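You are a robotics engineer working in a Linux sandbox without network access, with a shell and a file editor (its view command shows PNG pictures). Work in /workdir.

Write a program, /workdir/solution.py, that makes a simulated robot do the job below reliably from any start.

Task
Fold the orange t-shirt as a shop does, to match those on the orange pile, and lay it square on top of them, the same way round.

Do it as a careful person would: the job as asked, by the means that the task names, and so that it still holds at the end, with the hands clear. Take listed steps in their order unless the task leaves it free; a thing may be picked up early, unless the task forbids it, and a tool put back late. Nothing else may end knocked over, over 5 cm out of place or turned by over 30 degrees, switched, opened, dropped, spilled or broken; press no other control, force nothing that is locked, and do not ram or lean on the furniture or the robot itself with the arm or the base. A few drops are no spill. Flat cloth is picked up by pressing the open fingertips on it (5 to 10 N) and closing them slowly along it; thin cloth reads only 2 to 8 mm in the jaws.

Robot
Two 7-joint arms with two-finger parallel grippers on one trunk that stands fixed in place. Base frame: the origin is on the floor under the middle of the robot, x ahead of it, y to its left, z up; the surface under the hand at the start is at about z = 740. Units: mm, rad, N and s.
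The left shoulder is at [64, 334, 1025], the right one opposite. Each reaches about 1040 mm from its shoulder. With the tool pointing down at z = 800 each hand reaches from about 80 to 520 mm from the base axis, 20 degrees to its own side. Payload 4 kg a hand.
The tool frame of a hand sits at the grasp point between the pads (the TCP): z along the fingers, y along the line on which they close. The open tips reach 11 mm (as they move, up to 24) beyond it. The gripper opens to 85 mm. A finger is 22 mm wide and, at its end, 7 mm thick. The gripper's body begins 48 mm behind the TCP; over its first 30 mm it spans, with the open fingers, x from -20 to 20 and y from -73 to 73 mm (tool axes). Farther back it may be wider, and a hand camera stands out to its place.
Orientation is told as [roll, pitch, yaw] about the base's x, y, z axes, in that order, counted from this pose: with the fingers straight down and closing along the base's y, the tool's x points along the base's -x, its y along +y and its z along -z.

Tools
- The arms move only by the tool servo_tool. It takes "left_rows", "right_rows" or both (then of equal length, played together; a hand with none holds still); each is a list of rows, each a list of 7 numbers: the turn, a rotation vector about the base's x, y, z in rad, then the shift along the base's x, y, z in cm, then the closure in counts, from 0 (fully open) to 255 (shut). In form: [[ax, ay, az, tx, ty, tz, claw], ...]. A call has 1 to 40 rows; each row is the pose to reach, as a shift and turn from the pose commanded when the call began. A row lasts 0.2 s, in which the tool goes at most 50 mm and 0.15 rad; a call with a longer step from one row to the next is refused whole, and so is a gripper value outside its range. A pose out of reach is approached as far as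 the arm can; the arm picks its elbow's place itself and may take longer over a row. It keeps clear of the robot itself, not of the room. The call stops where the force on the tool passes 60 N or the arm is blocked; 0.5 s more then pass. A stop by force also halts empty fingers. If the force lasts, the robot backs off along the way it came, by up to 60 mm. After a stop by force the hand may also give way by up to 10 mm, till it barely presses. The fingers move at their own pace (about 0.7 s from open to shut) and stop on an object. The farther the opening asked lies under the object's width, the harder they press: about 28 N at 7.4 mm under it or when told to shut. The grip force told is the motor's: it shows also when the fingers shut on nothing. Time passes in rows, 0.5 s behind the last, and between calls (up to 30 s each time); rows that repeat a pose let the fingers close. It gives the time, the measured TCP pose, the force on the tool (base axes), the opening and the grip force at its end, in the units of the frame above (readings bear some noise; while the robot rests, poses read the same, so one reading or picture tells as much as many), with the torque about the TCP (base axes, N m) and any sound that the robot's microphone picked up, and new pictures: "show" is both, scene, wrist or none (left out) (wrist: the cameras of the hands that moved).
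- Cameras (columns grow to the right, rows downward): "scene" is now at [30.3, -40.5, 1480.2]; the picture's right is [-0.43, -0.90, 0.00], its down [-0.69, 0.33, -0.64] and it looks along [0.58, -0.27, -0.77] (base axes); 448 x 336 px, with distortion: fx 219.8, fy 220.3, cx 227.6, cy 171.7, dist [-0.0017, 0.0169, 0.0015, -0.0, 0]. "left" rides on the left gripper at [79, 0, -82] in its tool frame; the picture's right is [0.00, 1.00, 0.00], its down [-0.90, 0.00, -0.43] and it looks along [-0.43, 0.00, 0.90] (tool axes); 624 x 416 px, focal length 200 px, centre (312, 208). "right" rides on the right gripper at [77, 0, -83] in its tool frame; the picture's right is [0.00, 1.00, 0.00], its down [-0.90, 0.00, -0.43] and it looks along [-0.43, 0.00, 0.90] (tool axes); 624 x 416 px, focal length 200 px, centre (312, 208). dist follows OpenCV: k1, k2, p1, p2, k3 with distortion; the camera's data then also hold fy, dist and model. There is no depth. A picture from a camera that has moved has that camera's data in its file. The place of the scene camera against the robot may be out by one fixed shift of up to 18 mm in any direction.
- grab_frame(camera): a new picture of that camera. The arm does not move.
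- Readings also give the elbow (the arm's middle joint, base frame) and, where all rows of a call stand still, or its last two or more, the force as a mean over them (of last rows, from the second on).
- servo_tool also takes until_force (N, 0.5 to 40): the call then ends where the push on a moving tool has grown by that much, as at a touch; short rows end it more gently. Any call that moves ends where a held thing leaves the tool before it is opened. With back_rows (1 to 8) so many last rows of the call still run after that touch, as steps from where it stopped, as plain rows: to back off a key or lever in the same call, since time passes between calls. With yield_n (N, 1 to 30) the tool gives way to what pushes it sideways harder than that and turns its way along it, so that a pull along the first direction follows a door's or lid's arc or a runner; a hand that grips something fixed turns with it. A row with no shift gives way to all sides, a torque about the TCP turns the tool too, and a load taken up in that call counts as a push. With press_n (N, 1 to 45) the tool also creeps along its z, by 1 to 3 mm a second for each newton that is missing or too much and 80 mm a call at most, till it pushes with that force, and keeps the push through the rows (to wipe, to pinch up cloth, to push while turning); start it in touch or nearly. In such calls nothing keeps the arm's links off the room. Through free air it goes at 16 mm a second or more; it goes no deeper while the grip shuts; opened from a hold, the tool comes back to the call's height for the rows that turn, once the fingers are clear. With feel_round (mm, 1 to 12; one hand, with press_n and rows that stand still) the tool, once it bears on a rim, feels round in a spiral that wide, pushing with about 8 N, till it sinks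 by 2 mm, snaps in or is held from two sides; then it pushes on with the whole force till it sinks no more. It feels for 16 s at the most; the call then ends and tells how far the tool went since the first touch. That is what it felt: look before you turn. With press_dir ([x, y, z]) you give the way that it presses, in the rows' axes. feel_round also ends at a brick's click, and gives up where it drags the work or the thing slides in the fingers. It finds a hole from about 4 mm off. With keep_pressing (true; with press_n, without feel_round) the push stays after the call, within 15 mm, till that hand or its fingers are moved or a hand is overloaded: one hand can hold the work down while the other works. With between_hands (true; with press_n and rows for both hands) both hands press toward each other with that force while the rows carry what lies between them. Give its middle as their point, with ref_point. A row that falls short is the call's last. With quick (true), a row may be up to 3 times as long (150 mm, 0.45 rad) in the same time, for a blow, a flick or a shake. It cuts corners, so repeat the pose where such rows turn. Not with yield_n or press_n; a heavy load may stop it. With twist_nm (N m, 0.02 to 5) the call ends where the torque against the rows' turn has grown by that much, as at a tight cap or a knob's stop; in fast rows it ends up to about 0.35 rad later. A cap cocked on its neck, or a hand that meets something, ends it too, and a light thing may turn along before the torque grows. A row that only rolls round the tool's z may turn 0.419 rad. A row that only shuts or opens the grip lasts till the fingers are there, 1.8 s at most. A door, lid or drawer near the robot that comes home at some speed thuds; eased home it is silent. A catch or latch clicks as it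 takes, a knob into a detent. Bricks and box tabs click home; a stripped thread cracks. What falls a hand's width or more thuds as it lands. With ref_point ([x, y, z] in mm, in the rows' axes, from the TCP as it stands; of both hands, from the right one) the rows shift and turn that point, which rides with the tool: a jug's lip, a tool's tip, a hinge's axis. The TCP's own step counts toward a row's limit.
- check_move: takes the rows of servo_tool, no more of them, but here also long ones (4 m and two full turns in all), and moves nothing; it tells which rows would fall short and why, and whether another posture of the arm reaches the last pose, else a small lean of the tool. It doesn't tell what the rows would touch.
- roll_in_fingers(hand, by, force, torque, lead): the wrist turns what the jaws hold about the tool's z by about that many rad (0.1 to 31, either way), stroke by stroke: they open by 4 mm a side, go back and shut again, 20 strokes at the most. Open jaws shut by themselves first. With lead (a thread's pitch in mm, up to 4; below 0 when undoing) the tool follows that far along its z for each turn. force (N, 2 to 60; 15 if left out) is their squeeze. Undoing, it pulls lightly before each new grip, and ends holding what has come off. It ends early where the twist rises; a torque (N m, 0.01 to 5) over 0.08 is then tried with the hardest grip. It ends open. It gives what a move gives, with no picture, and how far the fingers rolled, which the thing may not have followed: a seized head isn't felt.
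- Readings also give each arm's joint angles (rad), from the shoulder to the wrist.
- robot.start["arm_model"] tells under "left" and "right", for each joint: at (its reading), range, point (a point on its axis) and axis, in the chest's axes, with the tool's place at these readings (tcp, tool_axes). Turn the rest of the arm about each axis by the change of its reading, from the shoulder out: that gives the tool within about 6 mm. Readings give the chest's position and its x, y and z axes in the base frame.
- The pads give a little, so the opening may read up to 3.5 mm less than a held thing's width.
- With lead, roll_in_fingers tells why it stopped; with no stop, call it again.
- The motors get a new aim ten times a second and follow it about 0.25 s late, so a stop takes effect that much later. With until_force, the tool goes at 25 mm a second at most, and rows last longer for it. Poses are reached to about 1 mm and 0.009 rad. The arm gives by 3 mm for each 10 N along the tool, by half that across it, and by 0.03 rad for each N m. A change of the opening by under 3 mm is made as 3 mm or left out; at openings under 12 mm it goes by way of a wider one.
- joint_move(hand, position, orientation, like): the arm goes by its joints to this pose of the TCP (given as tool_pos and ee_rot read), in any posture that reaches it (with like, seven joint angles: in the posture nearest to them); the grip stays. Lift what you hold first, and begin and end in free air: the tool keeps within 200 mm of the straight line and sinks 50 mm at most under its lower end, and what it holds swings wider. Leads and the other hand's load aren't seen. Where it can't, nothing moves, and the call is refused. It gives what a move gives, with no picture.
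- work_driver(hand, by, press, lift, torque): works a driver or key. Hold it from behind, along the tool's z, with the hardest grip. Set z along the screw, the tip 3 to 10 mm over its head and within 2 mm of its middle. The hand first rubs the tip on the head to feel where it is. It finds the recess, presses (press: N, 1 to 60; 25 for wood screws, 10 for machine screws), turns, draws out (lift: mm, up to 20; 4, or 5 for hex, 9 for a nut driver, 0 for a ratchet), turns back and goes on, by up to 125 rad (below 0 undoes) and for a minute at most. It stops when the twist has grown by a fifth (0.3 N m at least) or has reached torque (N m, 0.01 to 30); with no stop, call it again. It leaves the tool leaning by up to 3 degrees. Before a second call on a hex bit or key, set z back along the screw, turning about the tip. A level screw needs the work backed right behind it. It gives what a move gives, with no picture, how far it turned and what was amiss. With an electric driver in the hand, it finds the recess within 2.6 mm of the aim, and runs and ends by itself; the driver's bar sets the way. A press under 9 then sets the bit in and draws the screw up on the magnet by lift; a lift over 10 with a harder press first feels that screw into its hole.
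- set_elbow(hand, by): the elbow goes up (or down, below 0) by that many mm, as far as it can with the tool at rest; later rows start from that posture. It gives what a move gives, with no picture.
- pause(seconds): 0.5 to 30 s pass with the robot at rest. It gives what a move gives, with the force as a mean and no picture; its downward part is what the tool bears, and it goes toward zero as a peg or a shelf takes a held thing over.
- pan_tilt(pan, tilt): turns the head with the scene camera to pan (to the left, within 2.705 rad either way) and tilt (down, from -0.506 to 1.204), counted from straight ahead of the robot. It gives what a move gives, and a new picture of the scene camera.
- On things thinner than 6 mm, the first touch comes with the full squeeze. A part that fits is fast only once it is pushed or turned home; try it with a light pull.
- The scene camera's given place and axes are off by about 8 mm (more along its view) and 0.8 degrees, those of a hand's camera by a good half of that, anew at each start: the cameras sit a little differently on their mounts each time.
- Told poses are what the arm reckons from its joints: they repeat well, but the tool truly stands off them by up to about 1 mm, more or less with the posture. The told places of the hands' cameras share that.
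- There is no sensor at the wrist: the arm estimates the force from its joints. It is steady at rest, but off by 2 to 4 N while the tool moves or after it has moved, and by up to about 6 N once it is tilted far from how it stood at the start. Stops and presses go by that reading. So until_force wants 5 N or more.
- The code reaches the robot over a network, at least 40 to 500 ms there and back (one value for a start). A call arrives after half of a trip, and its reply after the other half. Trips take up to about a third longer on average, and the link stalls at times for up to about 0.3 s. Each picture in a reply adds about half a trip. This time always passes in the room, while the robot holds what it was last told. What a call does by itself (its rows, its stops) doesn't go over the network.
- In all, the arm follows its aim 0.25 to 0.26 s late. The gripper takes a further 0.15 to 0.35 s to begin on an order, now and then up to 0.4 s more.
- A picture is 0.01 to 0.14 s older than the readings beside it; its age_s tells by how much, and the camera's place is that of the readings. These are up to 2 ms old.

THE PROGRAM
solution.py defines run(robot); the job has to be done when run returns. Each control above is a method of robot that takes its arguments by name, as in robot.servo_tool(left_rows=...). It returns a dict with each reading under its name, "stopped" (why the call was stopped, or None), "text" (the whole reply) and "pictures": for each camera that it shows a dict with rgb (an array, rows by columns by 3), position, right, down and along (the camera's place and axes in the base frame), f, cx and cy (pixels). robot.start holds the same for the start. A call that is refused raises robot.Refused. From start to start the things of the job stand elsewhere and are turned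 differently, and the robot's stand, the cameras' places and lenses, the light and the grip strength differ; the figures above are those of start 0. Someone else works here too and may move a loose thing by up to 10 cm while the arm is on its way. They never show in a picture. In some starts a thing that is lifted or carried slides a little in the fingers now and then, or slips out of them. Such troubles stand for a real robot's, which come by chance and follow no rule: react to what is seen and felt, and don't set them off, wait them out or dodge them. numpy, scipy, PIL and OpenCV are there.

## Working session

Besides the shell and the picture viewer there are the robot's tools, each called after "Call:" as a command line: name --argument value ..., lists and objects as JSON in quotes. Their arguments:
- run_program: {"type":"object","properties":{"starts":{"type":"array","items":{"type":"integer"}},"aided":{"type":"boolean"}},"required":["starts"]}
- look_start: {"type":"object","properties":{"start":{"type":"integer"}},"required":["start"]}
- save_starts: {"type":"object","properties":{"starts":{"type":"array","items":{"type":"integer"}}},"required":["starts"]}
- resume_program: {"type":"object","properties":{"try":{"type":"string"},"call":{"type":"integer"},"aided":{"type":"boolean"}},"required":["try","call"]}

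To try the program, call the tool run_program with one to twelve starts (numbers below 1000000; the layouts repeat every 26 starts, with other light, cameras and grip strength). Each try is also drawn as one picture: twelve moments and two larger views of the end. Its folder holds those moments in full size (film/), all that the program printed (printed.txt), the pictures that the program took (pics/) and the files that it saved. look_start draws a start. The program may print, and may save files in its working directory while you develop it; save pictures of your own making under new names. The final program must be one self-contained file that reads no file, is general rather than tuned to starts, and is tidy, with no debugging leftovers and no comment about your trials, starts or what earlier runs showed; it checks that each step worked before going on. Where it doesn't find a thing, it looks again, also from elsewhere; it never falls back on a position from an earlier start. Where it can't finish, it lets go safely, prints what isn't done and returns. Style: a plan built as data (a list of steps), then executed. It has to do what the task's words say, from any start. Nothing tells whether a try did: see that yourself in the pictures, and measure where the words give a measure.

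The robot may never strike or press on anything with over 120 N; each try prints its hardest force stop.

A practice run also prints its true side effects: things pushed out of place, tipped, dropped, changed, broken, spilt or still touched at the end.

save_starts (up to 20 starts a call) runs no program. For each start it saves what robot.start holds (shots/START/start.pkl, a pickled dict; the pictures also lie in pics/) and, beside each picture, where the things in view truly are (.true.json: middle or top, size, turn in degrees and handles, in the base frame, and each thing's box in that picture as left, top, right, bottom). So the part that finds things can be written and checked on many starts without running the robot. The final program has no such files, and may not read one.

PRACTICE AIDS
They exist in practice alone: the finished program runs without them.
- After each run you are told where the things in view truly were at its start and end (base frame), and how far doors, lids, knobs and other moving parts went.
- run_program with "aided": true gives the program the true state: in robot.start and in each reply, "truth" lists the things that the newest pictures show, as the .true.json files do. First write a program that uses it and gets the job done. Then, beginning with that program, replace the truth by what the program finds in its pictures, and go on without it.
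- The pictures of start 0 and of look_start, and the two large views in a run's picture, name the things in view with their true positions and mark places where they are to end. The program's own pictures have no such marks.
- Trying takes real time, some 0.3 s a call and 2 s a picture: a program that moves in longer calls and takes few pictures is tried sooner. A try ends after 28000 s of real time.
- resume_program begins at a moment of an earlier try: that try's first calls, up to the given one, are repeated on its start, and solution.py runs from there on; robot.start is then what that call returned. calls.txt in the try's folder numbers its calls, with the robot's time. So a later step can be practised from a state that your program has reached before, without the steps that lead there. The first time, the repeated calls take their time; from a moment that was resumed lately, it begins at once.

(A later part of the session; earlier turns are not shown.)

```bash
cd /workdir; cat src/f_job*
```

```text
# ---------------------------------------------------------------- the job

COLLAR_RIGHT = -90.
SHOULDER_EDGE = vec(582, 245)
SIDE_HELD, HEM_HELD = 540., 464.
SIDE_SPAN = (40., 590.)
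STRIP_WIDTHS = vec(264, 280)
FAR_FOLD, NEAR_FOLD = vec(131, 132), -143.
FOLD_LOSS = 12.
PILE_DISTANCE = 265.
WALL_GAP = 250.
FOLD_DEPTH, PULL_PER_LEAN = 34., .3
AWAY = [(340, 720), (385, 600), (450, 460), (550, 310), (690, 165), (880, 110)]


@dataclass
class Hold:
    """A way to take the shirt up with both hands, `length` of cloth apart. `collar` is its bearing once laid again."""
    grips: dict
    length: float
    collar: float = None
    merit: float = 0.
    last: bool = False

    @property
    def across(self):
        return self.grips[LEFT].point - self.grips[RIGHT].point

    @property
    def span(self):
        """How far apart the hands have to be for the cloth to be taut but not strained."""
        apart = norm(self.across)
        return apart + 15 + np.clip(self.length - apart, 0, .1 * apart)

    def cost(self):
        turn = abs(wrap(bearing(self.across) - 90))
        return contacts(self.grips)[1] + (turn / 60) ** 2 + 100 * (turn > 125) - self.merit


class Job(Site):
    """The steps of the job and their checks."""

    def __init__(self, robot):
        super().__init__(robot)
        self.shirt = self.outline = self.far_edge = self.packet = self.fold_edge = None
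        self.hangs = self.guesses = self.lays = 0

    # ---- finding things

    def spot_pile(self, views):
        """Takes the piece of cloth that is most like a folded shirt for the pile."""
        pieces = [piece for piece in TopView(views, *ROOM, (8., PILE_HEIGHT - 5)).pieces(60000.) if len(piece.edge) > 120]
        fits = [FOLDED.fit(piece.edge, Frame(piece.centre, 0.), 90, 40) for piece in pieces]
        self.pile, score = max(fits, key=lambda fit: fit[1], default=(None, 0.))
        if score < .38:
            self.pile = None
        return self.pile is not None

    def measure_table(self, views):
        low, high = TopView(views, *ROOM, (0.,)).table_bounds()
        self.low, self.high = low + 15, high - 15
        self.arms.wall = low[1] - WALL_GAP

    def work_middle(self, pile_y):
        """The y round which a shirt that lies across the table has room."""
        return min(max(100., pile_y + HALF_WIDTH + 50 + SHIRT_LENGTH / 2), self.high[1] - 100 - SHIRT_LENGTH / 2)

    def aside(self):
        """The y to which the pile has to go to leave room in front of the robot."""
        y, farthest = self.pile.origin[1], min(200., self.high[1] - 100 - SHIRT_LENGTH / 2) - SHIRT_LENGTH / 2 - 50 - HALF_WIDTH
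        return y if y < farthest else max(self.low[1] + HALF_WIDTH - 15, farthest - 70)

    def survey(self):
        robot, arms = self.robot, self.arms
        early = self.keep(robot.start)
        if not self.spot_pile(early):
            early = []
            for hand in HANDS:
                arms.swing_to(hand, self.lookout(420, SIDE[hand] * 340))
            for pan in (-.8, 0., .8):
                early += self.keep(robot.pan_tilt(pan=pan, tilt=.85))
            self.look(left=450., right=-340.)
            if not self.spot_pile(early + self.views):
                raise Mishap('the pile is not in sight')
        self.measure_table(early)
        self.middle = self.work_middle(self.aside())
        robot.pan_tilt(pan=math.atan2(self.middle - 60, 620), tilt=.85)
        arms.swing_to(LEFT, self.lookout(420, max(self.middle + 280, arms.tip(RIGHT)[1] + 400)))
        arms.swing_to(RIGHT, self.lookout(420, max(self.pile.origin[1] + 30, -800.)))
        self.look(x=420., right=max(self.pile.origin[1] + 30, -800.))
        views = self.views + [view for view in early if view.name != 'scene']
        for _ in range(2):
            calibrate(views, self.fixes, self.low, self.high)
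        self.measure_table(views)

    def check_survey(self):
        if not self.find_pile():
            raise Mishap('the pile is not where it was first seen')
        turned = self.pile.moved((0, 0), 180)
        if neckline(self.views, turned, PILE_HEIGHT) > .03 + 2 * neckline(self.views, self.pile, PILE_HEIGHT) > .03:
            self.pile = turned

    # ---- moving the pile

    def disturb_pile(self):
        """Notes where the pile belongs before it is first moved."""
        self.look_at_pile()
        if not self.find_pile():
            raise Mishap('the pile is not in sight')
        self.home = self.home or self.pile

    def straighten_pile(self):
        if self.home and abs(wrap(self.pile.angle - self.home.angle)) > 8:
            self.carry_pile(Frame(vec(self.home.origin[0], self.pile.origin[1]), self.home.angle))

    def clear_pile(self):
        """Takes the shirt off the pile again, where it has come to lie on it badly."""
        arms, pile = self.arms, self.pile
        self.look_at_pile()
        pieces = TopView(self.views, self.low - 60, self.high + 60, (8., 20.)).pieces(15000.)
        if len(pieces) == 1:
            end = pieces[0].farthest(Y)
            grip = self.grip(pile.place((100, 0)), Y, 60.) if self.on_pile(end.point, 80.) else self.corner_grip(end, 32.)
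            arms.move({RIGHT: self.lookout(470, grip.point[1] - 480)}, slack=200.)
            pinch(arms, {LEFT: grip})
            y = min(pile.origin[1] + 680, self.high[1] - 200)
            arms.move({LEFT: [Aim(above(grip.point + 80 * Y, 450)), Aim(above((520, y), 700)), Aim(above((540, y), 100))]}, slack=80.)
            self.let_go()
        self.pile_height = PILE_HEIGHT

    def make_room(self):
        if self.pile_height > PILE_HEIGHT:
            self.clear_pile()
        if self.pile.origin[1] - self.aside() > 40:
            self.disturb_pile()
            self.straighten_pile()
            self.push_pile(Frame(vec(self.pile.origin[0], self.aside()), self.pile.angle))
        self.middle = self.work_middle(self.pile.origin[1])
        self.look()

    def check_room(self):
        if self.pile.origin[1] - self.aside() > 60:
            raise Mishap('the pile is still in the way')

    # ---- opening the shirt out

    def pair(self, x, height, span):
        """Both hands level, `span` apart across the table."""
        y = min(self.middle + 30 + max(span - 620, 0) / 2, self.high[1] - 115 - span / 2)
        return {hand: Aim(above((x, y + SIDE[hand] * span / 2), height), 0., vec(30, 0)) for hand in HANDS}

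    def hang(self, piece, attempt):
        """Hangs the shirt from one corner, trails it along the table and takes its lowest point with the other hand.

        A shirt that is recognised is hung from a sleeve, which takes the twist out of its body.
        Returns the length of cloth between the hands."""
        arms, choices, corners = self.arms, [], piece.corners(6, 25.) or [piece.farthest(-X)]
        sleeves = [corner for corner in corners if self.shirt and self.shirt.local(corner.point)[0] > 360]
        for corner in sleeves or corners:
            grip = self.corner_grip(corner, 28., skew=66.)
            cost, hand = min((contacts({hand: grip})[1] + 3 * (hand == (LEFT if sleeves else RIGHT)), hand) for hand in HANDS)
            choices.append((cost - corner.turn / 20 - norm(corner.point - piece.centre) / 50, hand, grip))
        choices.sort(key=lambda choice: choice[0])
        choices = [choice for choice in choices if choice[0] < choices[0][0] + 20][:3]
        _, hand, grip = choices[attempt % len(choices)]
        other, way = OTHER[hand], SIDE[hand]
        x = max(480., self.low[0] + 170)
        end = min(max(self.middle + 370, 520.), self.high[1] + 60) if hand == LEFT else self.middle - 330
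        if way * (arms.tip(other)[1] - grip.point[1]) > -350:
            arms.move({other: self.lookout(420, grip.point[1] - way * 420)}, slack=200.)
        pinch(arms, {hand: grip})
        start = end - way * 630
        watch = self.lookout(x - 90, start - way * 230)
        arms.move({hand: Aim(above((grip.point + (x, start)) / 2, 450), 0.), other: self.lookout(420, min(way * start - 450, way * arms.tip(other)[1]) * way)},
                  {hand: Aim(above((x, start), 860), None, vec(40, 0))}, {'rows': 3}, slack=120.)
        self.keep(arms.move({hand: Aim(above((x, start + way * 60), 760), None, vec(30, 0))},
                            {hand: Aim(above((x, end), 200)), other: watch}, {'rows': 1}, show='both', slack=80.))
        self.views = [view for view in self.views if view.name != hand]
        tail = min((piece.farthest(-way * Y) for piece in self.cloth((2., 14.))[1]), key=lambda corner: way * corner.point[1])
        pinch(arms, {other: self.corner_grip(tail, 28., skew=66.)})
        return norm((arms.tip(LEFT) - arms.tip(RIGHT))[:2]) + 85

    def guessed_holds(self, piece):
        """Holds for an outline that is not recognised.

        A broad one is taken by its near corners. A triangle has a hem corner at its sharper end and a sleeve at its apex."""
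        if piece.area > .65 * SHIRT.area:
            yield Hold({hand: self.corner_grip(piece.farthest(vec(-1, .8 * SIDE[hand])), 32.) for hand in HANDS}, SIDE_HELD)
        elif piece.area > .33 * SHIRT.area and np.ptp(piece.points[:, 1]) > 600:
            ends = {hand: piece.farthest(vec(.3, SIDE[hand])) for hand in HANDS}
            sharp = min(HANDS, key=lambda h: np.ptp(piece.points[np.abs(piece.points[:, 1] - ends[h].point[1]) < 150, 0]))
            apex = piece.farthest(-X).point
            shoulder = piece.corner_at(apex + 130 * unit(ends[OTHER[sharp]].point - apex), 4)
            yield Hold({sharp: self.corner_grip(ends[sharp], 32.), OTHER[sharp]: self.corner_grip(shoulder, 28.)},
                       SIDE_HELD, SIDE[sharp] * COLLAR_RIGHT)

    def hem_corner(self, piece, frame, side):
        point = frame.place((0, side * HALF_HEM))
        near = [corner for corner in piece.corners() if norm(corner.point - point) < 75]
        return min(near, key=lambda corner: norm(corner.point - point), default=None)

    def shirt_holds(self, top, piece, frame, face_up):
        """Holds by a side, and by the hem where the collar points to the left and the shirt has to be turned."""
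        hems = {side: self.hem_corner(piece, frame, side) for side in (1, -1)}
        hem_hand = LEFT if abs(wrap(COLLAR_RIGHT - frame.angle)) < 118 else RIGHT
        if hem_hand == RIGHT and all(hems.values()):
            for side in (1, -1):
                yield Hold({LEFT: self.corner_grip(hems[side], 32.), RIGHT: self.corner_grip(hems[-side], 32.)}, HEM_HELD, 0., 30.)
        for side, hem in hems.items():
            if hem:
                whole = fullness(top, piece, frame, side)
                edge = frame.place(SHOULDER_EDGE * (1, side))
                seam = piece.distance(edge) < 35
                shoulder = piece.corner_at(edge, 4) if seam else piece.farthest(vec(1, .8 * side) @ frame.axes)
                flat = whole > .65 and piece.area > .75 * SHIRT.area
                if flat:
                    hem = replace(hem, out=unit(hem.out - frame.axes[0]))
                grips = {hem_hand: self.corner_grip(hem, 32.), OTHER[hem_hand]: self.corner_grip(shoulder, 28.)}
                last = hem_hand == LEFT and face_up == (side < 0) and seam and flat
                far = (frame.axes[1] @ X) * side > .7
                yield Hold(grips, SIDE_HELD, SIDE[hem_hand] * COLLAR_RIGHT, 12 * whole + 2 * last - 3 * far, last)

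    def lift(self, height, span):
        """Lifts what both hands hold, brings them level and draws them `span` apart."""
        arms = self.arms
        middle, across = (arms.tip(LEFT) + arms.tip(RIGHT)) / 2, arms.tip(LEFT) - arms.tip(RIGHT)
        goal = sum(aim.tip for aim in self.pair(520, height, span).values()) / 2
        turn, yaws = wrap(90 - bearing(across)), {hand: arms.aim[hand].yaw for hand in HANDS}
        legs = []
        for share, rise in ((.1, .3), (.45, .65), (.8, .9), (1., 1.)):
            length, drop = norm(across) + share * (span - norm(across)), (1 - rise) * across[2]
            half = np.append(toward(bearing(across) + share * turn) * math.sqrt(length ** 2 - drop ** 2), drop) / 2
            centre = middle + vec(share, share, rise) * (goal - middle)
            legs.append({hand: Aim(centre + SIDE[hand] * half, (1 - share) * yaws[hand], share * vec(50, 0)) for hand in HANDS})
        arms.move(*legs, {'rows': 2}, slack=60.)

    def lay_away(self, span, top):
        """Trails the shirt onto the table, away from the robot; the hands end low at its far edge.

        It is swung back while it hangs clear, and touches down as it moves away, so that no sleeve gets under it."""
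        self.lift(top, span)
        shift = max(self.low[0] - 330, 0.)
        far = AWAY[-1][0] + shift
        while far > 700 and max(least_strain(hand, aim.tip) for hand, aim in self.pair(far, 60, span).items()) > .3:
            far -= 10
        shift += max(far - AWAY[-1][0] - shift, -30.)
        legs = [self.pair(x + shift, height, span) for x, height in AWAY[:-1] if height <= top]
        self.keep(self.arms.move(*legs, {'speed': 300, **self.pair(far, AWAY[-1][1], span)}, {'rows': 1}, show='scene', slack=50.))

    def lay_toward(self, span):
        """Trails the shirt, held by its hem, onto the table toward the robot; returns its frame."""
        self.lift(730, span)
        near = max(self.low[0] + 75, 320.)
        self.arms.move(self.pair(860, 720, span), self.pair(820, 600, span), self.pair(near + 110, 120, span),
                       {'speed': 200, **self.pair(near, 14, span)}, slack=50.)
        return Frame((self.arms.tip(LEFT) + self.arms.tip(RIGHT))[:2] / 2 - 20 * X, 0.)

    def recognise(self, piece):
        """The frame of a shirt as it was laid, leaving out its rolled far edge, and how well the rest fits."""
        edge = piece.edge[piece.edge[:, 0] < np.percentile(piece.points[:, 0], 97) - 60]
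        if len(edge) < 100:
            return None, 0.
        fits = [SHIRT.fit(edge, Frame(piece.centre - SHIRT.middle, 0.), 180, 180, True)]
        if self.shirt:
            frame, score = SHIRT.fit(edge, self.shirt, 15, 70, True)
            fits.append((frame, score + .08))
        return max(fits, key=lambda fit: fit[1])

    def choose_hold(self, last):
        """The best two-handed hold for the shirt as it lies now, other than at the `last` places held, if there is one."""
        self.find_pile()
        top, (piece, *_) = self.cloth()
        holds = []

        def useful(hold):
            return hold.cost() < 30 and any(norm(hold.grips[hand].point - last[hand][:2]) > 130 for hand in HANDS)
        frame, score = self.recognise(piece) if piece.area > .45 * SHIRT.area else (None, 0.)
        self.shirt = frame if score > .33 else None
        if self.shirt:
            face_up = shows_print(self.views, frame.moved((PRINT_U, 0)))
            holds = list(filter(useful, self.shirt_holds(top, piece, frame, face_up)))
        if not holds and self.guesses < 2:
            self.guesses += 1
            holds = list(filter(useful, self.guessed_holds(piece)))
< truncated lines 287-314 >
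...4.) for hand in HANDS}},
                      {hand: Aim(arms.tip(hand) + vec(-10, SIDE[hand] * 25, 110)) for hand in HANDS})
        raise Mishap('the shirt would not lie flat')

    def check_open(self):
        if len(self.arms.holding) < 2:
            raise Mishap('the shirt is no longer in the hands')
        edge = np.vstack([piece.edge for piece in self.cloth()[1]])
        edge = edge[self.shirt.local(edge)[:, 1] < 60]
        frame, score = SHIRT.fit(edge, self.shirt, 10, 60, True) if len(edge) > 100 else (None, 0.)
        if score < .3:
            raise Mishap('the shirt does not lie flat')
        self.shirt = spine(edge, frame, 60)[0]
        if min(self.shirt.local(self.arms.tip(hand))[1] for hand in HANDS) < 112:
            raise Mishap('the edge in the hands is rolled up')

    # ---- folding

    def finish_flap(self, side, goal):
        """Looks at the fold of a flap that is still in the hands, draws it in to the `goal` line and lets go."""
        arms, frame = self.arms, self.shirt
        inward = -side * frame.axes[1]
        for turn in range(3):
            try:
                excess = side * (border(self.cloth((3., 16.))[1], frame, 1, side, SIDE_SPAN) - goal)
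            except Mishap:
                excess = vec(10, 10) * (turn == 0)
            if turn and excess.max() < 5:
                break
            pulls = {hand: np.clip(1.9 * np.interp(frame.local(arms.tip(hand))[0], SIDE_SPAN, excess), -8, 70) for hand in HANDS}
            self.keep(arms.move({'speed': 100, **{hand: replace(arms.aim[hand], tip=above(arms.tip(hand)[:2] + pull * inward, 20))
                                                  for hand, pull in pulls.items()}}, {'rows': 1}, show='both'))
        self.look(*release(arms, inward), x=frame.origin[0] - 150)

    def fold_far_side(self):
        """Brings the edge that is still in the hands back over the shirt."""
        arms, frame, legs = self.arms, self.shirt, {}
        for hand in HANDS:
            u, v = frame.local(arms.tip(hand))
            end = min(250 - v, v - 10)
            legs[hand] = [Aim(above(frame.place((u, place)), height), None, vec(lean, 0))
                          for place, height, lean in (((v + end) / 2, 75, 30), (end + 10, 48, 35), (end, 28, 40))]
        self.keep(arms.move({'speed': 200, **legs}, {'rows': 1}, show='both'))
        self.finish_flap(1, FAR_FOLD)

    def check_far_side(self):
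        top, (piece, *_) = self.cloth((3., 10.))
        frame, score = SHIRT.fit(piece.edge[self.shirt.local(piece.edge)[:, 1] < 100], self.shirt, 10, 60, True)
        self.shirt, length, collar = spine(piece.edge, frame, 110)
        self.far_edge, self.outline = border([piece], self.shirt, 1, 1, SIDE_SPAN), piece
        if shows_print(self.views, frame.moved((PRINT_U, 0))):
            raise Mishap('the shirt lies face up')
        if score < .4 or collar < .73 or fullness(top, piece, frame, -1) < .8 or abs(length - NECK_U) > 24:
            raise Mishap('the shirt does not lie flat')
        if np.abs(self.far_edge - STRIP_WIDTHS / 2).max() > 27:
            raise Mishap('the far side is not folded in straight')

    def fold_sleeve(self):
        """Lays the near sleeve in on the back, so that the side, folded next, wraps it."""
        arms, frame = self.arms, self.shirt
        pinch(arms, {RIGHT: self.corner_grip(self.outline.farthest(vec(.2, -1) @ frame.axes), 30., skew=88.)})
        u, v = frame.local(arms.tip(RIGHT))
        end = frame.place((u, max(-2 * HALF_HEM - v, v + 110)))
        arms.move({'speed': 180, RIGHT: arc(arms.tip(RIGHT)[:2], end, 35, (25, 20))})
        self.look(*release(arms, frame.axes[1]), x=frame.origin[0] - 200)

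    def check_sleeve(self):
        self.outline = piece = self.cloth((3., 10.))[1][0]
        if self.shirt.local(piece.points)[:, 1].min() < -HALF_HEM - 45:
            raise Mishap('the near sleeve is not folded in')
        if np.abs(border([piece], self.shirt, 1, 1, SIDE_SPAN) - self.far_edge).max() > 20:
            raise Mishap('the shirt has moved')
        if not self.hem_corner(piece, self.shirt, -1):
            raise Mishap('the near corner of the hem is not in sight')

    def strip_x(self):
        """The x along which the narrow shirt is folded and stacked."""
        return max(520., self.low[0] + HALF_WIDTH + 30)

    def fold_near_side(self):
        """Takes the near side at the hem and the shoulder, draws the shirt nearer by it and folds it in."""
        arms, frame, piece = self.arms, self.shirt, self.outline
        hem, shoulder = self.hem_corner(piece, frame, -1), piece.corner_at(frame.place((570, -HALF_HEM)), 6)
        pinch(arms, {LEFT: self.corner_grip(hem, 32.), RIGHT: self.corner_grip(shoulder, 30.)})
        held = {hand: frame.local(arms.tip(hand)) for hand in HANDS}
        outline = Pattern(frame.local(piece.points))
        nearer = Frame(vec(self.strip_x(), frame.origin[1]), COLLAR_RIGHT)
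        taut = {LEFT: vec(-8, 0), RIGHT: vec(12, 0)}
        self.keep(arms.move({'speed': 160, **{hand: [Aim(above(at.place(uv + taut[hand]), 45)) for at in (frame, nearer)]
                                              for hand, uv in held.items()}}, {'rows': 1}, show='scene'))
        edge = np.vstack([part.edge for part in self.cloth((3., 10.))[1]])
        edge = edge[nearer.local(edge)[:, 1] > -60]
        seen, score = outline.fit(edge, nearer, 5, 30) if len(edge) > 60 else (None, 0.)
        self.shirt = frame = seen if score > .5 else nearer
        goal, legs = vec(self.far_edge[0] - STRIP_WIDTHS[0], NEAR_FOLD), {}
        for hand, (u, v) in held.items():
            line = np.interp(u, SIDE_SPAN, goal) - 8
            legs[hand] = arc(arms.tip(hand)[:2], frame.place((u + taut[hand][0] / 2, 2 * line - v)), .8 * (line - v) - 25, (45, 32))
        self.keep(arms.move({'speed': 220, **legs}, {'rows': 1}, show='both'))
        self.finish_flap(-1, goal)

    def straight(self, pieces, frame, span):
        """The frame midway between the shirt's long edges, and its widths at both ends of a span."""
        far, near = (border(pieces, frame, 1, sign, span) for sign in (1, -1))
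        a, b = np.column_stack([span, (far + near) / 2])
        return frame.moved(a - a[0] * (b - a) / (b - a)[0], bearing(b - a)), far - near

    def check_strip(self):
        self.outline = piece = self.cloth((3., 14.))[1][0]
        frame, widths = self.straight([piece], self.shirt, SIDE_SPAN)
        self.shirt = frame = frame.moved((border([piece], frame, 0, -1, (-110, 110)).mean(), 0))
        uv = frame.local(piece.points)
        if (np.abs(widths - STRIP_WIDTHS).max() > 25 or np.abs(uv[:, 1]).max() > widths.max() / 2 + 22
                or abs(uv[:, 0].max() - SHIRT_LENGTH) > 35):
            raise Mishap('the sides are not folded in straight')
        if np.ptp(uv[uv[:, 0] > SIDE_SPAN[1], 1]) < STRIP_WIDTHS[1] - 37:
            raise Mishap('the shoulders are folded in too far')

    def end_grips(self, frame, spots, outs, onward, **options):
        """Two grips side by side at one end of the shirt, in the hands that reach them and the places `onward` best."""
        choices = []
        for sides in ({LEFT: -1, RIGHT: 1}, {LEFT: 1, RIGHT: -1}):
            grips = {hand: self.grip(frame.place(spots[side]), outs[side] @ frame.axes, **options) for hand, side in sides.items()}
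            aims, cost = contacts(grips)
            legs = [{hand: Aim(above(grip.point + shift, height)) for hand, grip in grips.items()} for shift, height in onward]
            start = {hand: complete(hand, self.arms.aim[hand], aim) for hand, (aim, _) in aims.items()}
            choices.append((cost + 20 * route(start, legs)[2], grips))
        return min(choices, key=lambda choice: choice[0])[1]

    def fold_length(self):
        """Takes both shoulders, draws the strip along by them and lays them over on the hem."""
        arms, frame = self.arms, self.shirt
        length = frame.local(self.outline.points)[:, 0].max()
        hem_y = max(np.clip(self.low[1] + 850, min(290., self.high[1] - 110), 400.), self.pile.origin[1] + PILE_DISTANCE + 300)
        draw, u = max(frame.origin[1] - hem_y, 0.), length - 62
        end = length - FOLD_LOSS - 4 * HALF_LENGTH + 62 + 8
        ahead = frame.axes[0]
        grips = self.end_grips(frame, {side: (u, side * 108) for side in (1, -1)}, {side: vec(1, .5 * side) for side in (1, -1)},
                               [((draw - 40) * ahead, 120), ((draw + end - u) * ahead, 30)], gap=56.)
        pinch(arms, grips)
        held = {hand: frame.local(arms.tip(hand))[1] * 1.05 for hand in HANDS}
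        frame = frame.moved((draw, 0))
        self.keep(arms.move({'speed': 160, **{hand: Aim(above(frame.place((u - 35, v)), 120)) for hand, v in held.items()}},
                            {'rows': 1}, show='scene'))
        try:
            pieces = self.cloth((3., 14.))[1]
            frame = frame.moved((np.clip(border(pieces, frame, 0, -1, (-110, 110)).mean(), -40, 40), 0))
            seen = self.straight(pieces, frame, (30., 330.))[0]
            if draw > 60 and norm(seen.origin - frame.origin) < 35 and abs(seen.angle - frame.angle) < 6:
                frame = seen
        except Mishap:
            pass
        arms.move({'speed': 220, **{hand: arc(arms.tip(hand)[:2], frame.place((end, v)), .8 * (u - end) / 2 - 70, (120, 26), 10)
                                    for hand, v in held.items()}})
        self.packet = frame.moved((end - 62 + HALF_LENGTH, 0), 180)
        self.look(*release(arms, -ahead), x=400., left=self.packet.origin[1] + 200, right=self.packet.origin[1] - 200)

    def check_packet(self):
        """The collar may still be tucked under and make it short; being drawn along brings that out."""
        piece = self.cloth((4., 28.))[1][0]
        frame, widths = self.straight([piece], Frame(piece.centre, self.packet.angle), (-140, 110))
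        fold = border([piece], frame, 0, -1, (-115, 115))
        self.packet, self.fold_edge = frame.moved((fold.mean() + HALF_LENGTH, 0)), fold - fold.mean() - HALF_LENGTH
        if np.abs(widths - 2 * HALF_WIDTH).max() > 30 or not -55 < self.packet.local(piece.points)[:, 0].max() - HALF_LENGTH < 25:
            raise Mishap('the folded shirt is not the size of those on the pile')
        if not shows_print(self.views, self.packet.moved((-25, 0)), 28.):
            raise Mishap('the front of the folded shirt is not up')

    # ---- stacking

    def berth(self):
        """Where the pile stands in line with the folded shirt, ready for it."""
        return self.packet.moved((-HALF_LENGTH - PILE_DISTANCE, 0))

    def turn_pile(self):
        self.disturb_pile()
        goal = self.berth()
        if abs(wrap(self.pile.angle - goal.angle)) > 45 and goal.origin[1] - self.pile.origin[1] > 50:
            self.push_pile(Frame(vec(self.pile.origin[0], goal.origin[1]), self.pile.angle))
        self.carry_pile(goal)

    def check_berth(self):
        self.check_packet()
        if abs(self.packet.local(self.pile.origin)[1]) > 18 or abs(wrap(self.pile.angle - self.packet.angle)) > 5:
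            raise Mishap('the pile is not in line with the folded shirt')

    def stack(self):
        """Draws the folded shirt up onto the pile by its fold. A hand that leans takes up cloth, so it stops short."""
        arms, packet, pile = self.arms, self.packet, self.pile
        spots = {side: (edge + FOLD_DEPTH, side * 115) for side, edge in zip((-1, 1), self.fold_edge)}
        pinch(arms, self.end_grips(packet, spots, {side: vec(-1, 0) for side in spots},
                                   [(pile.origin - packet.origin, PILE_HEIGHT + 10)], gap=FOLD_DEPTH + 24, skew=0.))
        legs, ends = {}, {}
        for hand in HANDS:
            u, v = packet.local(arms.tip(hand))
            ends[hand] = end = vec(u - spots[np.sign(v)][0] + FOLD_DEPTH - 15 - HALF_LENGTH, v)
            legs[hand] = [Aim(above(packet.place((u - 45, v)), 90))] + [
                Aim(above(pile.place(end + (ahead, 0)), height)) for ahead, height in ((320, 125), (130, 125), (55, 85))]
        self.pile_height = 1.5 * PILE_HEIGHT
        arms.move({'speed': 150, **legs})
        leans = {hand: arms.aim[hand].lean for hand in HANDS}
        arms.move({'speed': 100, **{hand: Aim(above(pile.place(ends[hand] - (PULL_PER_LEAN * lean @ pile.axes[0], 0)), PILE_HEIGHT + 12),
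                                              None, lean) for hand, lean in leans.items()}})
        self.look_at_pile(*release(arms, -pile.axes[0]))

    def overhang(self):
        """How far the shirt stands out over the pile, lengthwise and sideways."""
        overhead = [view for view in self.views if view.name == RIGHT]
        pieces = TopView(overhead, self.pile.origin - 450, self.pile.origin + 450, (PILE_HEIGHT + 17,)).pieces(15000.)
        if len(pieces) != 1:
            raise Mishap('the shirt is not on the pile')
        return np.abs(self.pile.local(pieces[0].points)).max(0) - (HALF_LENGTH, HALF_WIDTH)

    def check_stack(self):
        if np.any(self.overhang() > (26, 45)):
            raise Mishap('the shirt does not lie square on the pile')

    def neck_on_pile(self):
        """Looks closely at the collar of the shirt on the pile; returns where its neck lies in the pile's frame."""
        spot = self.pile.place((90, 0)) - 45 * X
        views = self.keep(self.arms.move({RIGHT: Aim(above(spot, 190), 0., vec(25, 0), gap=OPEN)}, {'rows': 2}, show='wrist', slack=60.))
        return find_collar(views[0], self.pile, PILE_HEIGHT + 9)[0]

    def centre_collar(self):
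        """Where the collar has swung to one side, pinches the other shoulder and draws it across."""
        arms, pile = self.arms, self.pile
        off = self.neck_on_pile()[1]
        if 16 < abs(off) < 60:
            way = -np.sign(off) * pile.axes[1]
            pinch(arms, {RIGHT: self.grip(pile.place((112, 0)) + min(84., 104 - abs(off)) * way, way, 44., skew=22.)})
            arms.move({'speed': 60, RIGHT: replace(arms.aim[RIGHT], tip=arms.tip(RIGHT) + np.append(abs(off) * way, -10))})
            arms.move(*release(arms, way))

    def check_collar(self):
        u, v = self.neck_on_pile()
        self.look_at_pile()
        if u < 135 or abs(v) > 21:
            raise Mishap('the collar is not over that of the pile')
        if self.overhang().max() > 26:
            raise Mishap('the shirt does not lie square on the pile')

    def put_pile_back(self):
        self.look_at_pile()
        self.find_pile()
        self.straighten_pile()
        if abs(self.pile.origin[1] - self.home.origin[1]) > 15:
            self.push_pile(self.home)
        if self.pile_is_off():
            self.carry_pile(self.home)

    def pile_is_off(self):
        return norm(self.pile.origin - self.home.origin) > 30 or abs(wrap(self.pile.angle - self.home.angle)) > 10

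    def check_home(self):
        if self.pile_is_off():
            raise Mishap('the pile is not back in its place')
```

```bash
cd /workdir; sed -n 283,320p src/f_job.py; cat src/g_plan.py; cat src/a_head.py
```

```text
            holds = list(filter(useful, self.shirt_holds(top, piece, frame, face_up)))
        if not holds and self.guesses < 2:
            self.guesses += 1
            holds = list(filter(useful, self.guessed_holds(piece)))
        return min(holds, key=Hold.cost, default=None)

    def open_out(self):
        """Takes the shirt up and lays it out again, until it comes to lie face down with its far edge still in the hands."""
        arms = self.arms
        last = {hand: SHOULDER[hand] for hand in HANDS}
        for _ in range(12):
            hold = self.choose_hold(last)
            if not hold or self.lays > (6 if hold.last else 4):
                self.hangs, self.guesses, self.lays = self.hangs + 1, 0, 0
                length, self.shirt = self.hang(self.cloth((2., 14.))[1][0], 0 if self.shirt else self.hangs - 1), None
                self.lay_away(length, 620)
            else:
                self.lays, self.shirt = self.lays + 1, None
                pinch(arms, hold.grips)
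                if hold.collar == 0:
                    self.shirt = self.lay_toward(hold.span)
                    self.look(*release(arms, -X), x=480.)
                    continue
                self.lay_away(hold.span, 730)
                if hold.collar:
                    hand = LEFT if hold.collar == COLLAR_RIGHT else RIGHT
                    self.shirt = Frame(arms.tip(hand)[:2] + vec(-165, 20 * SIDE[hand]), hold.collar)
                if hold.last:
                    return
            arms.move({'speed': 200, **{hand: Aim(above(arms.tip(hand), 30), None, arms.aim[hand].lean) for hand in HANDS}}, slack=50.)
            arms.holding, last = set(), {hand: arms.tip(hand) for hand in HANDS}
            self.look({'rows': 3, **{hand: Aim(gap=34.) for hand in HANDS}},
                      {hand: Aim(arms.tip(hand) + vec(-10, SIDE[hand] * 25, 110)) for hand in HANDS})
        raise Mishap('the shirt would not lie flat')

    def check_open(self):
        if len(self.arms.holding) < 2:
            raise Mishap('the shirt is no longer in the hands')


# ---------------------------------------------------------------- the plan

@dataclass
class Step:
    """`fallback` is how many steps to go back where a mishap has also undone the step before."""
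    goal: str
    do: Callable
    check: Callable
    fallback: int = 0


PLAN = [
    Step('find the table, the pile and the shirt', Job.survey, Job.check_survey),
    Step('make room on the table', Job.make_room, Job.check_room),
    Step('lay the shirt out face down', Job.open_out, Job.check_open, 1),
    Step('fold in the far side', Job.fold_far_side, Job.check_far_side, 2),
    Step('fold in the near sleeve', Job.fold_sleeve, Job.check_sleeve, 3),
    Step('fold in the near side', Job.fold_near_side, Job.check_strip, 4),
    Step('fold the collar half over', Job.fold_length, Job.check_packet, 5),
    Step('set the pile in line with the shirt', Job.turn_pile, Job.check_berth, 6),
    Step('draw the shirt onto the pile', Job.stack, Job.check_stack, 7),
    Step('bring its collar to the middle', Job.centre_collar, Job.check_collar, 8),
    Step('put the pile back', Job.put_pile_back, Job.check_home),
]
MOST_MISHAPS = 12


def succeeds(job, action):
    try:
        action(job)
    except (Mishap, job.robot.Refused) as trouble:
        print(f'setback: {trouble}')
        return False
    return True


def execute(job, index=0):
    """Works through the plan; returns the steps that are left undone."""
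    mishaps = in_a_row = 0
    while index < len(PLAN) and mishaps <= MOST_MISHAPS:
        step = PLAN[index]
        if succeeds(job, step.do) and succeeds(job, step.check):
            index, in_a_row = index + 1, 0
            continue
        mishaps, in_a_row = mishaps + 1, in_a_row + 1
        succeeds(job, Job.let_go)
        if step.fallback and (in_a_row > 2 or not succeeds(job, PLAN[index - 1].check)):
            index -= step.fallback
    return PLAN[index:]


def run(robot):
    job = Job(robot)
    undone = execute(job)
    if undone and job.home and not succeeds(job, Job.put_pile_back):
        succeeds(job, Job.let_go)
    print('not done: ' + '; '.join(step.goal for step in undone) if undone else 'done')
"""Shakes out a crumpled t-shirt, folds it shop style and lays it on the pile of folded ones.

Lengths are in mm and angles in degrees, in the base frame, unless a name says otherwise.
"""
import itertools
import math
import re
from dataclasses import dataclass, replace
from typing import Callable

import cv2
import numpy as np
from scipy import ndimage, optimize, stats
from scipy.spatial.transform import Rotation

LEFT, RIGHT = HANDS = ('left', 'right')
X, Y = np.eye(2)
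UP = np.array([0., 0., 1.])
TABLE_Z = 740.


class Mishap(Exception):
    """A step did not do what it should; the hands let go and the job is taken up again."""


def vec(*values):
    return np.array(values, float)


def norm(v):
    return float(np.linalg.norm(v))


def unit(v):
    return np.asarray(v, float) / max(norm(v), 1e-9)


def perp(v):
    return vec(-v[1], v[0])


def wrap(angle, period=360.):
    return (angle + period / 2) % period - period / 2


def bearing(v):
    return math.degrees(math.atan2(v[1], v[0]))


def toward(angle):
    return vec(math.cos(math.radians(angle)), math.sin(math.radians(angle)))


def above(xy, height):
    """The point that high over the table."""
    return vec(xy[0], xy[1], TABLE_Z + height)
```

```bash
cd /workdir; cat src/b_arms.py src/c_moves.py
```

```text
# ---------------------------------------------------------------- arms

SHOULDER = {LEFT: vec(60, 335, 1025), RIGHT: vec(60, -335, 1025)}
SIDE = {LEFT: 1., RIGHT: -1.}
OTHER = {LEFT: RIGHT, RIGHT: LEFT}
UPPER_ARM, FOREARM, WRIST_TO_TCP = 420., 315., 309.
FINGERS_DOWN = np.diag([-1., 1., -1.])
ROW_SECONDS = 0.2
OPEN, SHUT = 85., 0.
LEANS = np.array([(a, b) for a in range(-120, 121, 8) for b in range(-120, 121, 8) if math.hypot(a, b) <= 120], float)


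@dataclass
class Aim:
    """Where the fingertips go. Yaw is the camera's side; lean swings the fingers from straight down."""
    tip: np.ndarray = None
    yaw: float = None
    lean: np.ndarray = None
    firm: bool = False
    gap: float = None


def tip_reach(gap):
    """How far the fingertips stand beyond the TCP at that opening."""
    return min(24., math.sqrt(57.15 ** 2 - (gap / 2 - 4.9) ** 2) - 32.)


def tool_axes(yaw, lean):
    lean = np.radians(np.asarray(lean, float))
    swing = Rotation.from_rotvec(np.stack([lean[..., 1], -lean[..., 0], 0 * lean[..., 0]], -1))
    return swing.as_matrix() @ Rotation.from_euler('z', yaw + 180, degrees=True).as_matrix() @ FINGERS_DOWN


def heading(hand, point):
    return bearing(np.asarray(point)[:2] - SHOULDER[hand][:2])


def nearest_yaw(hand, point, closing):
    """Of the two yaws that close the fingers along a line, the one with the camera away from the shoulder."""
    ahead = heading(hand, point)
    return ahead + wrap(bearing(closing) + 90 - ahead, 180)


def posture(hand, tip, axes):
    """Elbow-up joint angles (rad) for tool poses, with the wrist's distance and its level part from the shoulder."""
    wrist = tip - (WRIST_TO_TCP + 24) * axes[..., 2] - SHOULDER[hand]
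    level = np.maximum(np.hypot(wrist[..., 0], wrist[..., 1]), 1e-6)
    span = np.linalg.norm(wrist, axis=-1)
    d = np.clip(span, 150, UPPER_ARM + FOREARM - 1)
    shoulder = np.arctan2(level, wrist[..., 2]) - np.arccos((UPPER_ARM ** 2 + d * d - FOREARM ** 2) / (2 * UPPER_ARM * d))
    elbow = np.arccos((d * d - UPPER_ARM ** 2 - FOREARM ** 2) / (2 * UPPER_ARM * FOREARM))
    turn = np.arctan2(wrist[..., 1], wrist[..., 0])
    forearm = Rotation.from_euler('ZY', np.stack([turn, shoulder + elbow], -1)).as_matrix()
    m = np.swapaxes(forearm, -1, -2) @ axes
    roll = np.arctan2(m[..., 1, 2], m[..., 0, 2])
    bend = np.arccos(np.clip(m[..., 2, 2], -1, 1))
    spin = np.arctan2(-m[..., 2, 1], m[..., 2, 0])
    s = SIDE[hand]
    return np.stack([-s * turn, shoulder, 0 * turn, elbow, s * roll, bend, s * spin], -1), span, level


def strain(hand, tip, axes):
    """Zero for a pose that the arm takes with ease; about one where it nears a limit or the table, or swings out."""
    joints, span, level = posture(hand, tip, axes)
    joints = np.degrees(joints)
    body = tip[2] - 75 * axes[..., 2, 2] - 65 * np.abs(axes[..., 2, 1]) - 22 * np.abs(axes[..., 2, 0])
    camera = tip[2] - 105 * axes[..., 2, 2] + 85 * axes[..., 2, 0] - 30 - 35 * np.abs(axes[..., 2, 1])
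    outward = SIDE[hand] * (tip[1] - (WRIST_TO_TCP + 24) * axes[..., 1, 2]) - max(SIDE[hand] * tip[1], SHOULDER[LEFT][1])
    over = [(outward - 75) / 50, (span - 700) / 22, (300 - span) / 35, (190 - level) / 70, (joints[..., 5] - 103) / 9,
            (28 - joints[..., 5]) / 14, (np.abs(joints[..., 4]) - 85) / 35, (np.abs(joints[..., 6]) - 140) / 22,
            (TABLE_Z + 14 - np.minimum(body, camera)) / 8]
    return sum(np.maximum(o, 0) ** 2 for o in over)


def skeleton(hand, tip, axes):
    """Points along the upper arm, forearm and hand in the elbow-up posture."""
    joints = posture(hand, tip, axes)[0]
    turn, tilt = -SIDE[hand] * joints[..., 0], joints[..., 1]
    elbow = SHOULDER[hand] + UPPER_ARM * np.stack([np.sin(tilt) * np.cos(turn), np.sin(tilt) * np.sin(turn), np.cos(tilt)], -1)
    wrist = tip - (WRIST_TO_TCP + 24) * axes[..., 2]
    links = [(SHOULDER[hand], elbow), (elbow, wrist), (wrist, tip - 60 * axes[..., 2])]
    return np.stack([a + share * (b - a) for a, b in links for share in (.25, .5, .75, 1.)], -2)


def crowding(points, others):
    """Zero while two arms' skeletons keep well apart; about one where the robot would soon refuse to go on."""
    apart = np.linalg.norm(points[..., :, None, :] - others[..., None, :, :], axis=-1).min((-1, -2))
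    return np.maximum((190 - apart) / 35, 0) ** 2


def least_strain(hand, tip):
    return float(strain(hand, tip, tool_axes(heading(hand, tip), LEANS)).min())


def choose_leans(hand, aims, others):
    """Leans along a path that keep the arm at ease and off the other one, near the wished ones and smooth.

    Returns the aims with those leans and the worst discomfort on the way."""
    options, pains, back = [np.array([aims[0].lean])], [None], []
    total = np.zeros(1)
    for last, aim, other in zip(aims, aims[1:], others[1:]):
        leans = np.array([aim.lean]) if aim.firm else np.vstack([aim.lean, LEANS])
        axes = tool_axes(aim.yaw, leans)
        pain, unwished = strain(hand, aim.tip, axes), np.sum((leans - aim.lean) ** 2, 1) / 40 ** 2
        keep = np.argsort(40 * pain + unwished)[:200]
        leans, pain = leans[keep], pain[keep]
        pain += crowding(skeleton(hand, aim.tip, axes[keep]), skeleton(OTHER[hand], other.tip, tool_axes(other.yaw, other.lean)))
        change = np.sum((leans[:, None] - options[-1]) ** 2, -1) / (3 * (norm(aim.tip - last.tip) + 30))
        back.append(np.argmin(change + total, 1))
        total = 40 * pain + unwished[keep] + np.min(change + total, 1)
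        options.append(leans)
        pains.append(pain)
    pick, chosen, worst = int(np.argmin(total)), [], 0.
    for k in range(len(aims) - 1, 0, -1):
        chosen.append(replace(aims[k], lean=options[k][pick]))
        worst = max(worst, pains[k][pick])
        pick = back[k - 1][pick]
    return [aims[0]] + chosen[::-1], worst


def blend(a, b, share):
    return Aim(a.tip + share * (b.tip - a.tip), a.yaw + share * (b.yaw - a.yaw), a.lean + share * (b.lean - a.lean),
               a.firm and b.firm if share < 1 else b.firm, a.gap + share * (b.gap - a.gap))


def complete(hand, last, aim):
    """Fills in what an Aim leaves open."""
    gap = last.gap if aim.gap is None else aim.gap
    if aim.tip is None:
        return replace(last, gap=gap)
    ahead = heading(hand, aim.tip)
    return Aim(np.array(aim.tip, float), last.yaw if aim.yaw is None else ahead + wrap(aim.yaw - ahead),
               np.zeros(2) if aim.lean is None else np.array(aim.lean, float), aim.firm, gap)


def route(start, legs):
    """Waypoints for each hand that moves, where each leg ends among them, and the worst discomfort.

    A leg maps hands to an Aim or a list of them, and may give a speed (mm/s) and a least number of rows."""
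    hands = [hand for hand in HANDS if any(hand in leg for leg in legs)]
    wished, ends = {hand: [start[hand]] for hand in hands}, []
    for leg in legs:
        lists = {h: leg[h] if isinstance(leg[h], list) else [leg[h]] for h in hands if h in leg}
        for k in range(max([len(aims) for aims in lists.values()], default=1)):
            lasts = {h: wished[h][-1] for h in hands}
            goals = {h: complete(h, lasts[h], lists[h][k] if h in lists else Aim()) for h in hands}
            parts = max(1, math.ceil(max(norm(goals[h].tip - lasts[h].tip) for h in hands) / 100))
            for h in hands:
                wished[h] += [blend(lasts[h], goals[h], (i + 1) / parts) for i in range(parts)]
        ends.append(len(wished[hands[0]]) - 1)
    plans = []
    for order in itertools.permutations(hands):
        paths, worst = {h: wished.get(h, [start[h]] * (ends[-1] + 1)) for h in HANDS}, {}
        for hand in order + order[:-1]:
            paths[hand], worst[hand] = choose_leans(hand, wished[hand], paths[OTHER[hand]])
        unwished = np.mean([np.sum((aim.lean - wish.lean) ** 2) for h in hands for aim, wish in zip(paths[h], wished[h])])
        plans.append((max(worst.values()), unwished / 40 ** 2, {hand: paths[hand] for hand in hands}))
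    worst, _, paths = min(plans, key=lambda plan: 4 * plan[0] + plan[1])
    return paths, ends, worst


class Arms:
    """Turns fingertip paths into servo rows and keeps track of what was commanded."""

    def __init__(self, robot):
        self.robot = robot
        self.reading = robot.start
        self.holding = set()
        self.wall = -math.inf
        self.aim = {}
        for hand in HANDS:
            self.adopt(hand, OPEN if self.gap(hand) > 80 else self.gap(hand))

    def gap(self, hand):
        return self.reading[hand + '_finger_gap']

    def tip(self, hand):
        return self.aim[hand].tip.copy()

    def adopt(self, hand, gap):
        """Takes the measured pose as the commanded one."""
        axes = Rotation.from_euler('xyz', self.reading[hand + '_ee_rot']).as_matrix() @ FINGERS_DOWN
        tip = np.array(self.reading[hand + '_tool_pos']) + tip_reach(gap) * axes[:, 2]
        lean = unit(axes[:2, 2]) * math.degrees(math.acos(np.clip(-axes[2, 2], -1, 1)))
        yaw = bearing((tool_axes(0, lean).T @ axes)[:2, 0] * vec(1, -1))
        ahead = heading(hand, tip)
        self.aim[hand] = Aim(tip, ahead + wrap(yaw - ahead), lean, True, gap)

    @staticmethod
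    def pose(aim):
        axes = tool_axes(aim.yaw, aim.lean)
        return aim.tip - tip_reach(aim.gap) * axes[:, 2], axes

    def miss(self, hand):
        position, axes = self.pose(self.aim[hand])
        reached = Rotation.from_euler('xyz', self.reading[hand + '_ee_rot']).as_matrix() @ FINGERS_DOWN
        return norm(position - self.reading[hand + '_tool_pos']) + 100 * Rotation.from_matrix(axes @ reached.T).magnitude()

    def swing_to(self, hand, aim):
        """Goes to a pose in free air by the joints, ending with the elbow up."""
        position, axes = self.pose(aim)
        self.reading = self.robot.joint_move(
            hand=hand, position=position.tolist(),
            orientation=Rotation.from_matrix(axes @ FINGERS_DOWN).as_euler('xyz').tolist(),
            like=posture(hand, aim.tip, axes)[0].tolist())
        self.adopt(hand, self.aim[hand].gap)

    def settle(self):
        """Brings back an arm that has drifted from its elbow-up posture toward its limits, the other arm or the wall."""
        for hand, aim in self.aim.items():
            axes = self.pose(aim)[1]
            off = np.abs(posture(hand, aim.tip, axes)[0] - self.reading[hand + '_joint angles'])
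            elbow, upright = self.reading[hand + '_elbow'], skeleton(hand, aim.tip, axes)[3]
            sunk = upright[2] - elbow[2]
            if max(off[0], off[4]) > 1.7 and hand not in self.holding and aim.tip[2] > TABLE_Z + 150:
                self.swing_to(hand, aim)
            elif sunk > 15 or elbow[1] < min(self.wall + 190, upright[1] - 25):
                self.reading = self.robot.set_elbow(hand=hand, by=float(max(sunk, 0) + 15))

    def plan(self, legs):
        """The aims of the rows, one for each 0.2 s."""
        paths, ends, _ = route(self.aim, legs)
        hands = list(paths)
        rows = {hand: [] for hand in hands}
        for leg, first, last in zip(legs, [0] + ends, ends):
            speed = leg.get('speed', 420.)
            clock = np.cumsum([0.] + [max(self.seconds(paths[h][i], paths[h][i + 1], speed) for h in hands)
                                      for i in range(first, last)])
            count = max(leg.get('rows', 1), math.ceil(clock[-1] / ROW_SECONDS - 0.01))
            for place in np.interp(np.linspace(0, clock[-1], count + 1)[1:], clock, np.arange(first, last + 1)):
                i = min(int(place), last - 1)
                for hand in hands:
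                    row = blend(paths[hand][i], paths[hand][i + 1], place - i)
                    rows[hand].append(row if leg.get('ramp') else replace(row, gap=paths[hand][last].gap))
        return rows

    def seconds(self, a, b, speed):
        (p, r), (q, s) = self.pose(a), self.pose(replace(b, gap=a.gap))
        turn = max(Rotation.from_matrix(s @ r.T).magnitude(), math.radians(abs(b.yaw - a.yaw)))
        return max(norm(b.tip - a.tip) / speed, norm(q - p) / 600, turn / 1.1, 1e-4)

    def cramped(self, y):
        """Whether the right arm works near the wall with its hand at that y."""
        return max(y, SHOULDER[RIGHT][1]) < self.wall + 360

    def safe_rows(self, rows):
        """How many rows one call may play before the right elbow, which swings out as the wrist moves, could near the wall."""
        if not any(self.cramped(aim.tip[1]) for aim in rows.get(RIGHT, [])):
            return 40
        wrists = np.array([skeleton(RIGHT, aim.tip, self.pose(aim)[1])[7] for aim in [self.aim[RIGHT]] + rows[RIGHT][:40]])
        travel = np.cumsum(np.linalg.norm(np.diff(wrists, axis=0), axis=1))
        room = self.reading['right_elbow'][1] - self.wall - 110
        return int(np.searchsorted(travel, max(.8 * room, 130.))) or 1

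    def move(self, *legs, slack=22., **options):
        """Plays the legs. Raises Mishap where a hand ends short of its place, is stopped or loses the cloth."""
        if self.cramped(self.tip(RIGHT)[1]):
            self.settle()
        rows, setbacks = self.plan(legs), 0
        goals = {hand: aims[-1] for hand, aims in rows.items()}
        while True:
            count, size = len(next(iter(rows.values()))), self.safe_rows(rows)
            done = self.play({hand: aims[:size] for hand, aims in rows.items()},
                             {name: value for name, value in options.items() if name != 'show' or count <= size})
            if done == count or self.reading['stopped'] or setbacks > 4:
                break
            rows = {hand: aims[done:] for hand, aims in rows.items()}
            self.settle()
            if done < min(count, size):
                setbacks += 1
                rows = self.plan([{'ramp': True, 'speed': 250, **{hand: aims[::-3][::-1] for hand, aims in rows.items()}}])
        if 'until_force' not in options:
            for hand, goal in goals.items():
                if norm(self.tip(hand) - goal.tip) > slack or abs(self.gap(hand) - goal.gap) > 25:
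                    raise Mishap(self.reading['stopped'] or f'the {hand} hand fell short of its place')
        return self.reading

    def play(self, rows, options):
        """Makes one servo call and returns how many of its rows were played."""
        call = dict(options)
        for hand, aims in rows.items():
            poses = [self.pose(aim) for aim in [self.aim[hand]] + aims]
            call[hand + '_rows'] = [
                [*Rotation.from_matrix(r @ poses[0][1].T).as_rotvec().tolist(), *((p - poses[0][0]) / 10).tolist(),
                 int(np.clip(round(255 * (1 - aim.gap / OPEN)), 0, 255))] for (p, r), aim in zip(poses[1:], aims)]
            if any(norm(q - p) > 49 or Rotation.from_matrix(s @ r.T).magnitude() > 0.147
                   for (p, r), (q, s) in zip(poses, poses[1:])):
                call['quick'] = True
        self.reading = self.robot.servo_tool(**call)
        cut = [int(row) for row in re.findall(r'out of reach[^\n]*?row (\d+)', self.reading['text'])]
        done = min(cut + [len(aims) for aims in rows.values()])
        for hand, aims in rows.items():
            self.aim[hand] = replace(aims[done - 1], firm=True)
            if self.reading['stopped']:
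                self.adopt(hand, SHUT if self.gap(hand) < 12 else self.gap(hand))
            elif cut or self.miss(hand) > 14:
                self.adopt(hand, self.aim[hand].gap)
        lost = [hand for hand in self.holding if self.aim[hand].gap == SHUT and self.gap(hand) < .6]
        if lost:
            self.holding -= set(lost)
            raise Mishap(f'the {lost[0]} hand has no cloth in it')
        return done


# ---------------------------------------------------------------- handling cloth

@dataclass
class Grip:
    """A pinch at `point`: one finger stands there while the other sweeps in from outside.

    `outs` lists the bearings from which it may come, each with what it counts against it."""
    point: np.ndarray
    outs: list
    gap: float
    floor: float = 0.


def contact_options(hand, grip):
    """Aims for a grip, which lean only so that both fingertips stay level, with their costs and skeletons."""
    tip, tilts = above(grip.point, grip.floor - 2.), np.arange(-64., 65., 4.)
    options, costs, points = [], [], []
    for (out, penalty), quarter in itertools.product(grip.outs, (90, -90)):
        yaw = out + quarter
        leans = tilts[:, None] * toward(yaw)
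        axes = tool_axes(yaw, leans)
        options += [(Aim(tip + 11 * abs(math.sin(math.radians(tilt))) * UP, yaw, lean, True), toward(out))
                    for tilt, lean in zip(tilts, leans)]
        costs.append(penalty + 40 * strain(hand, tip + 12 * UP, axes) + (tilts / 40) ** 2
                     + (wrap(yaw - heading(hand, tip)) / 150) ** 2)
        points.append(skeleton(hand, tip, axes))
    costs, points = np.concatenate(costs), np.concatenate(points)
    keep = np.argsort(costs)[:90]
    return [options[k] for k in keep], costs[keep], points[keep]


def contacts(grips):
    """The easiest aim and way out for one grip or two at once, and what they cost."""
    options = {hand: contact_options(hand, grip) for hand, grip in grips.items()}
    if len(options) == 1:
        (hand, (choices, costs, _)), = options.items()
        return {hand: choices[0]}, float(costs[0])
    (lefts, left_costs, left_points), (rights, right_costs, right_points) = options[LEFT], options[RIGHT]
    costs = left_costs[:, None] + right_costs + 20 * crowding(left_points[:, None], right_points[None])
    i, j = np.unravel_index(np.argmin(costs), costs.shape)
    return {LEFT: lefts[i], RIGHT: rights[j]}, float(costs.min())


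def pinch(arms, grips):
    """Presses the open fingertips on the cloth, closes them along it and lifts a little.

    A hand that gets too little cloth tries again farther in."""
    aims = contacts(grips)[0]
    missing = list(grips)
    for deeper, enough in ((0., 1.5), (12., 1.), (26., .6)):
        high, over, near, down, shut, up = {}, {}, {'speed': 200}, {'speed': 45}, {'ramp': True, 'rows': 4}, {'speed': 150}
        for hand in missing:
            (aim, out), gap = aims[hand], min(grips[hand].gap + deeper, OPEN)
            end = aim.tip - np.append(out, 0) * deeper
            start = end + np.append(out, 0) * gap / 2
            high[hand] = replace(aim, tip=start + 190 * UP, firm=False, gap=gap) if not deeper else Aim(gap=gap)
            over[hand] = replace(aim, tip=start + 80 * UP)
            near[hand] = replace(aim, tip=start + 12 * UP)
            down[hand] = replace(aim, tip=start)
            shut[hand] = replace(aim, tip=end, gap=SHUT)
            up[hand] = replace(aim, tip=end + 25 * UP)
        arms.move({'rows': 3, **high}, over, slack=150.)
        arms.settle()
        if any(norm(arms.tip(hand) - aim.tip) > 10 for hand, aim in over.items()):
            arms.move(over)
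        arms.move(near, down, shut, {'rows': 3}, up, slack=35.)
        arms.holding |= {hand for hand in missing if arms.gap(hand) >= enough}
        missing = [hand for hand in missing if hand not in arms.holding]
        if not missing:
            return
    raise Mishap(f'the {missing[0]} hand got no cloth')


def arc(start, end, rise, heights, steps=8):
    """Aims along the half ellipse on which an edge goes over, between two heights."""
    angles = np.linspace(0, math.pi, steps + 1)[1:]
    return [Aim(above(start + share * (end - start), heights[0] + share * (heights[1] - heights[0]) + rise * math.sin(angle)))
            for angle, share in zip(angles, (1 - np.cos(angles)) / 2)]


def release(arms, way):
    """The legs that open the fingers a little and draw them off the cloth's edge along `way`."""
    hands, arms.holding = arms.holding, set()

    def shifted(along, up):
        return {hand: replace(arms.aim[hand], tip=arms.tip(hand) + np.append(way * along, up), gap=None, firm=up < 50)
                for hand in hands}
    return [{'rows': 3, **{hand: Aim(gap=30.) for hand in hands}}, {'speed': 120, **shifted(35, 6)}, shifted(45, 100)]
```

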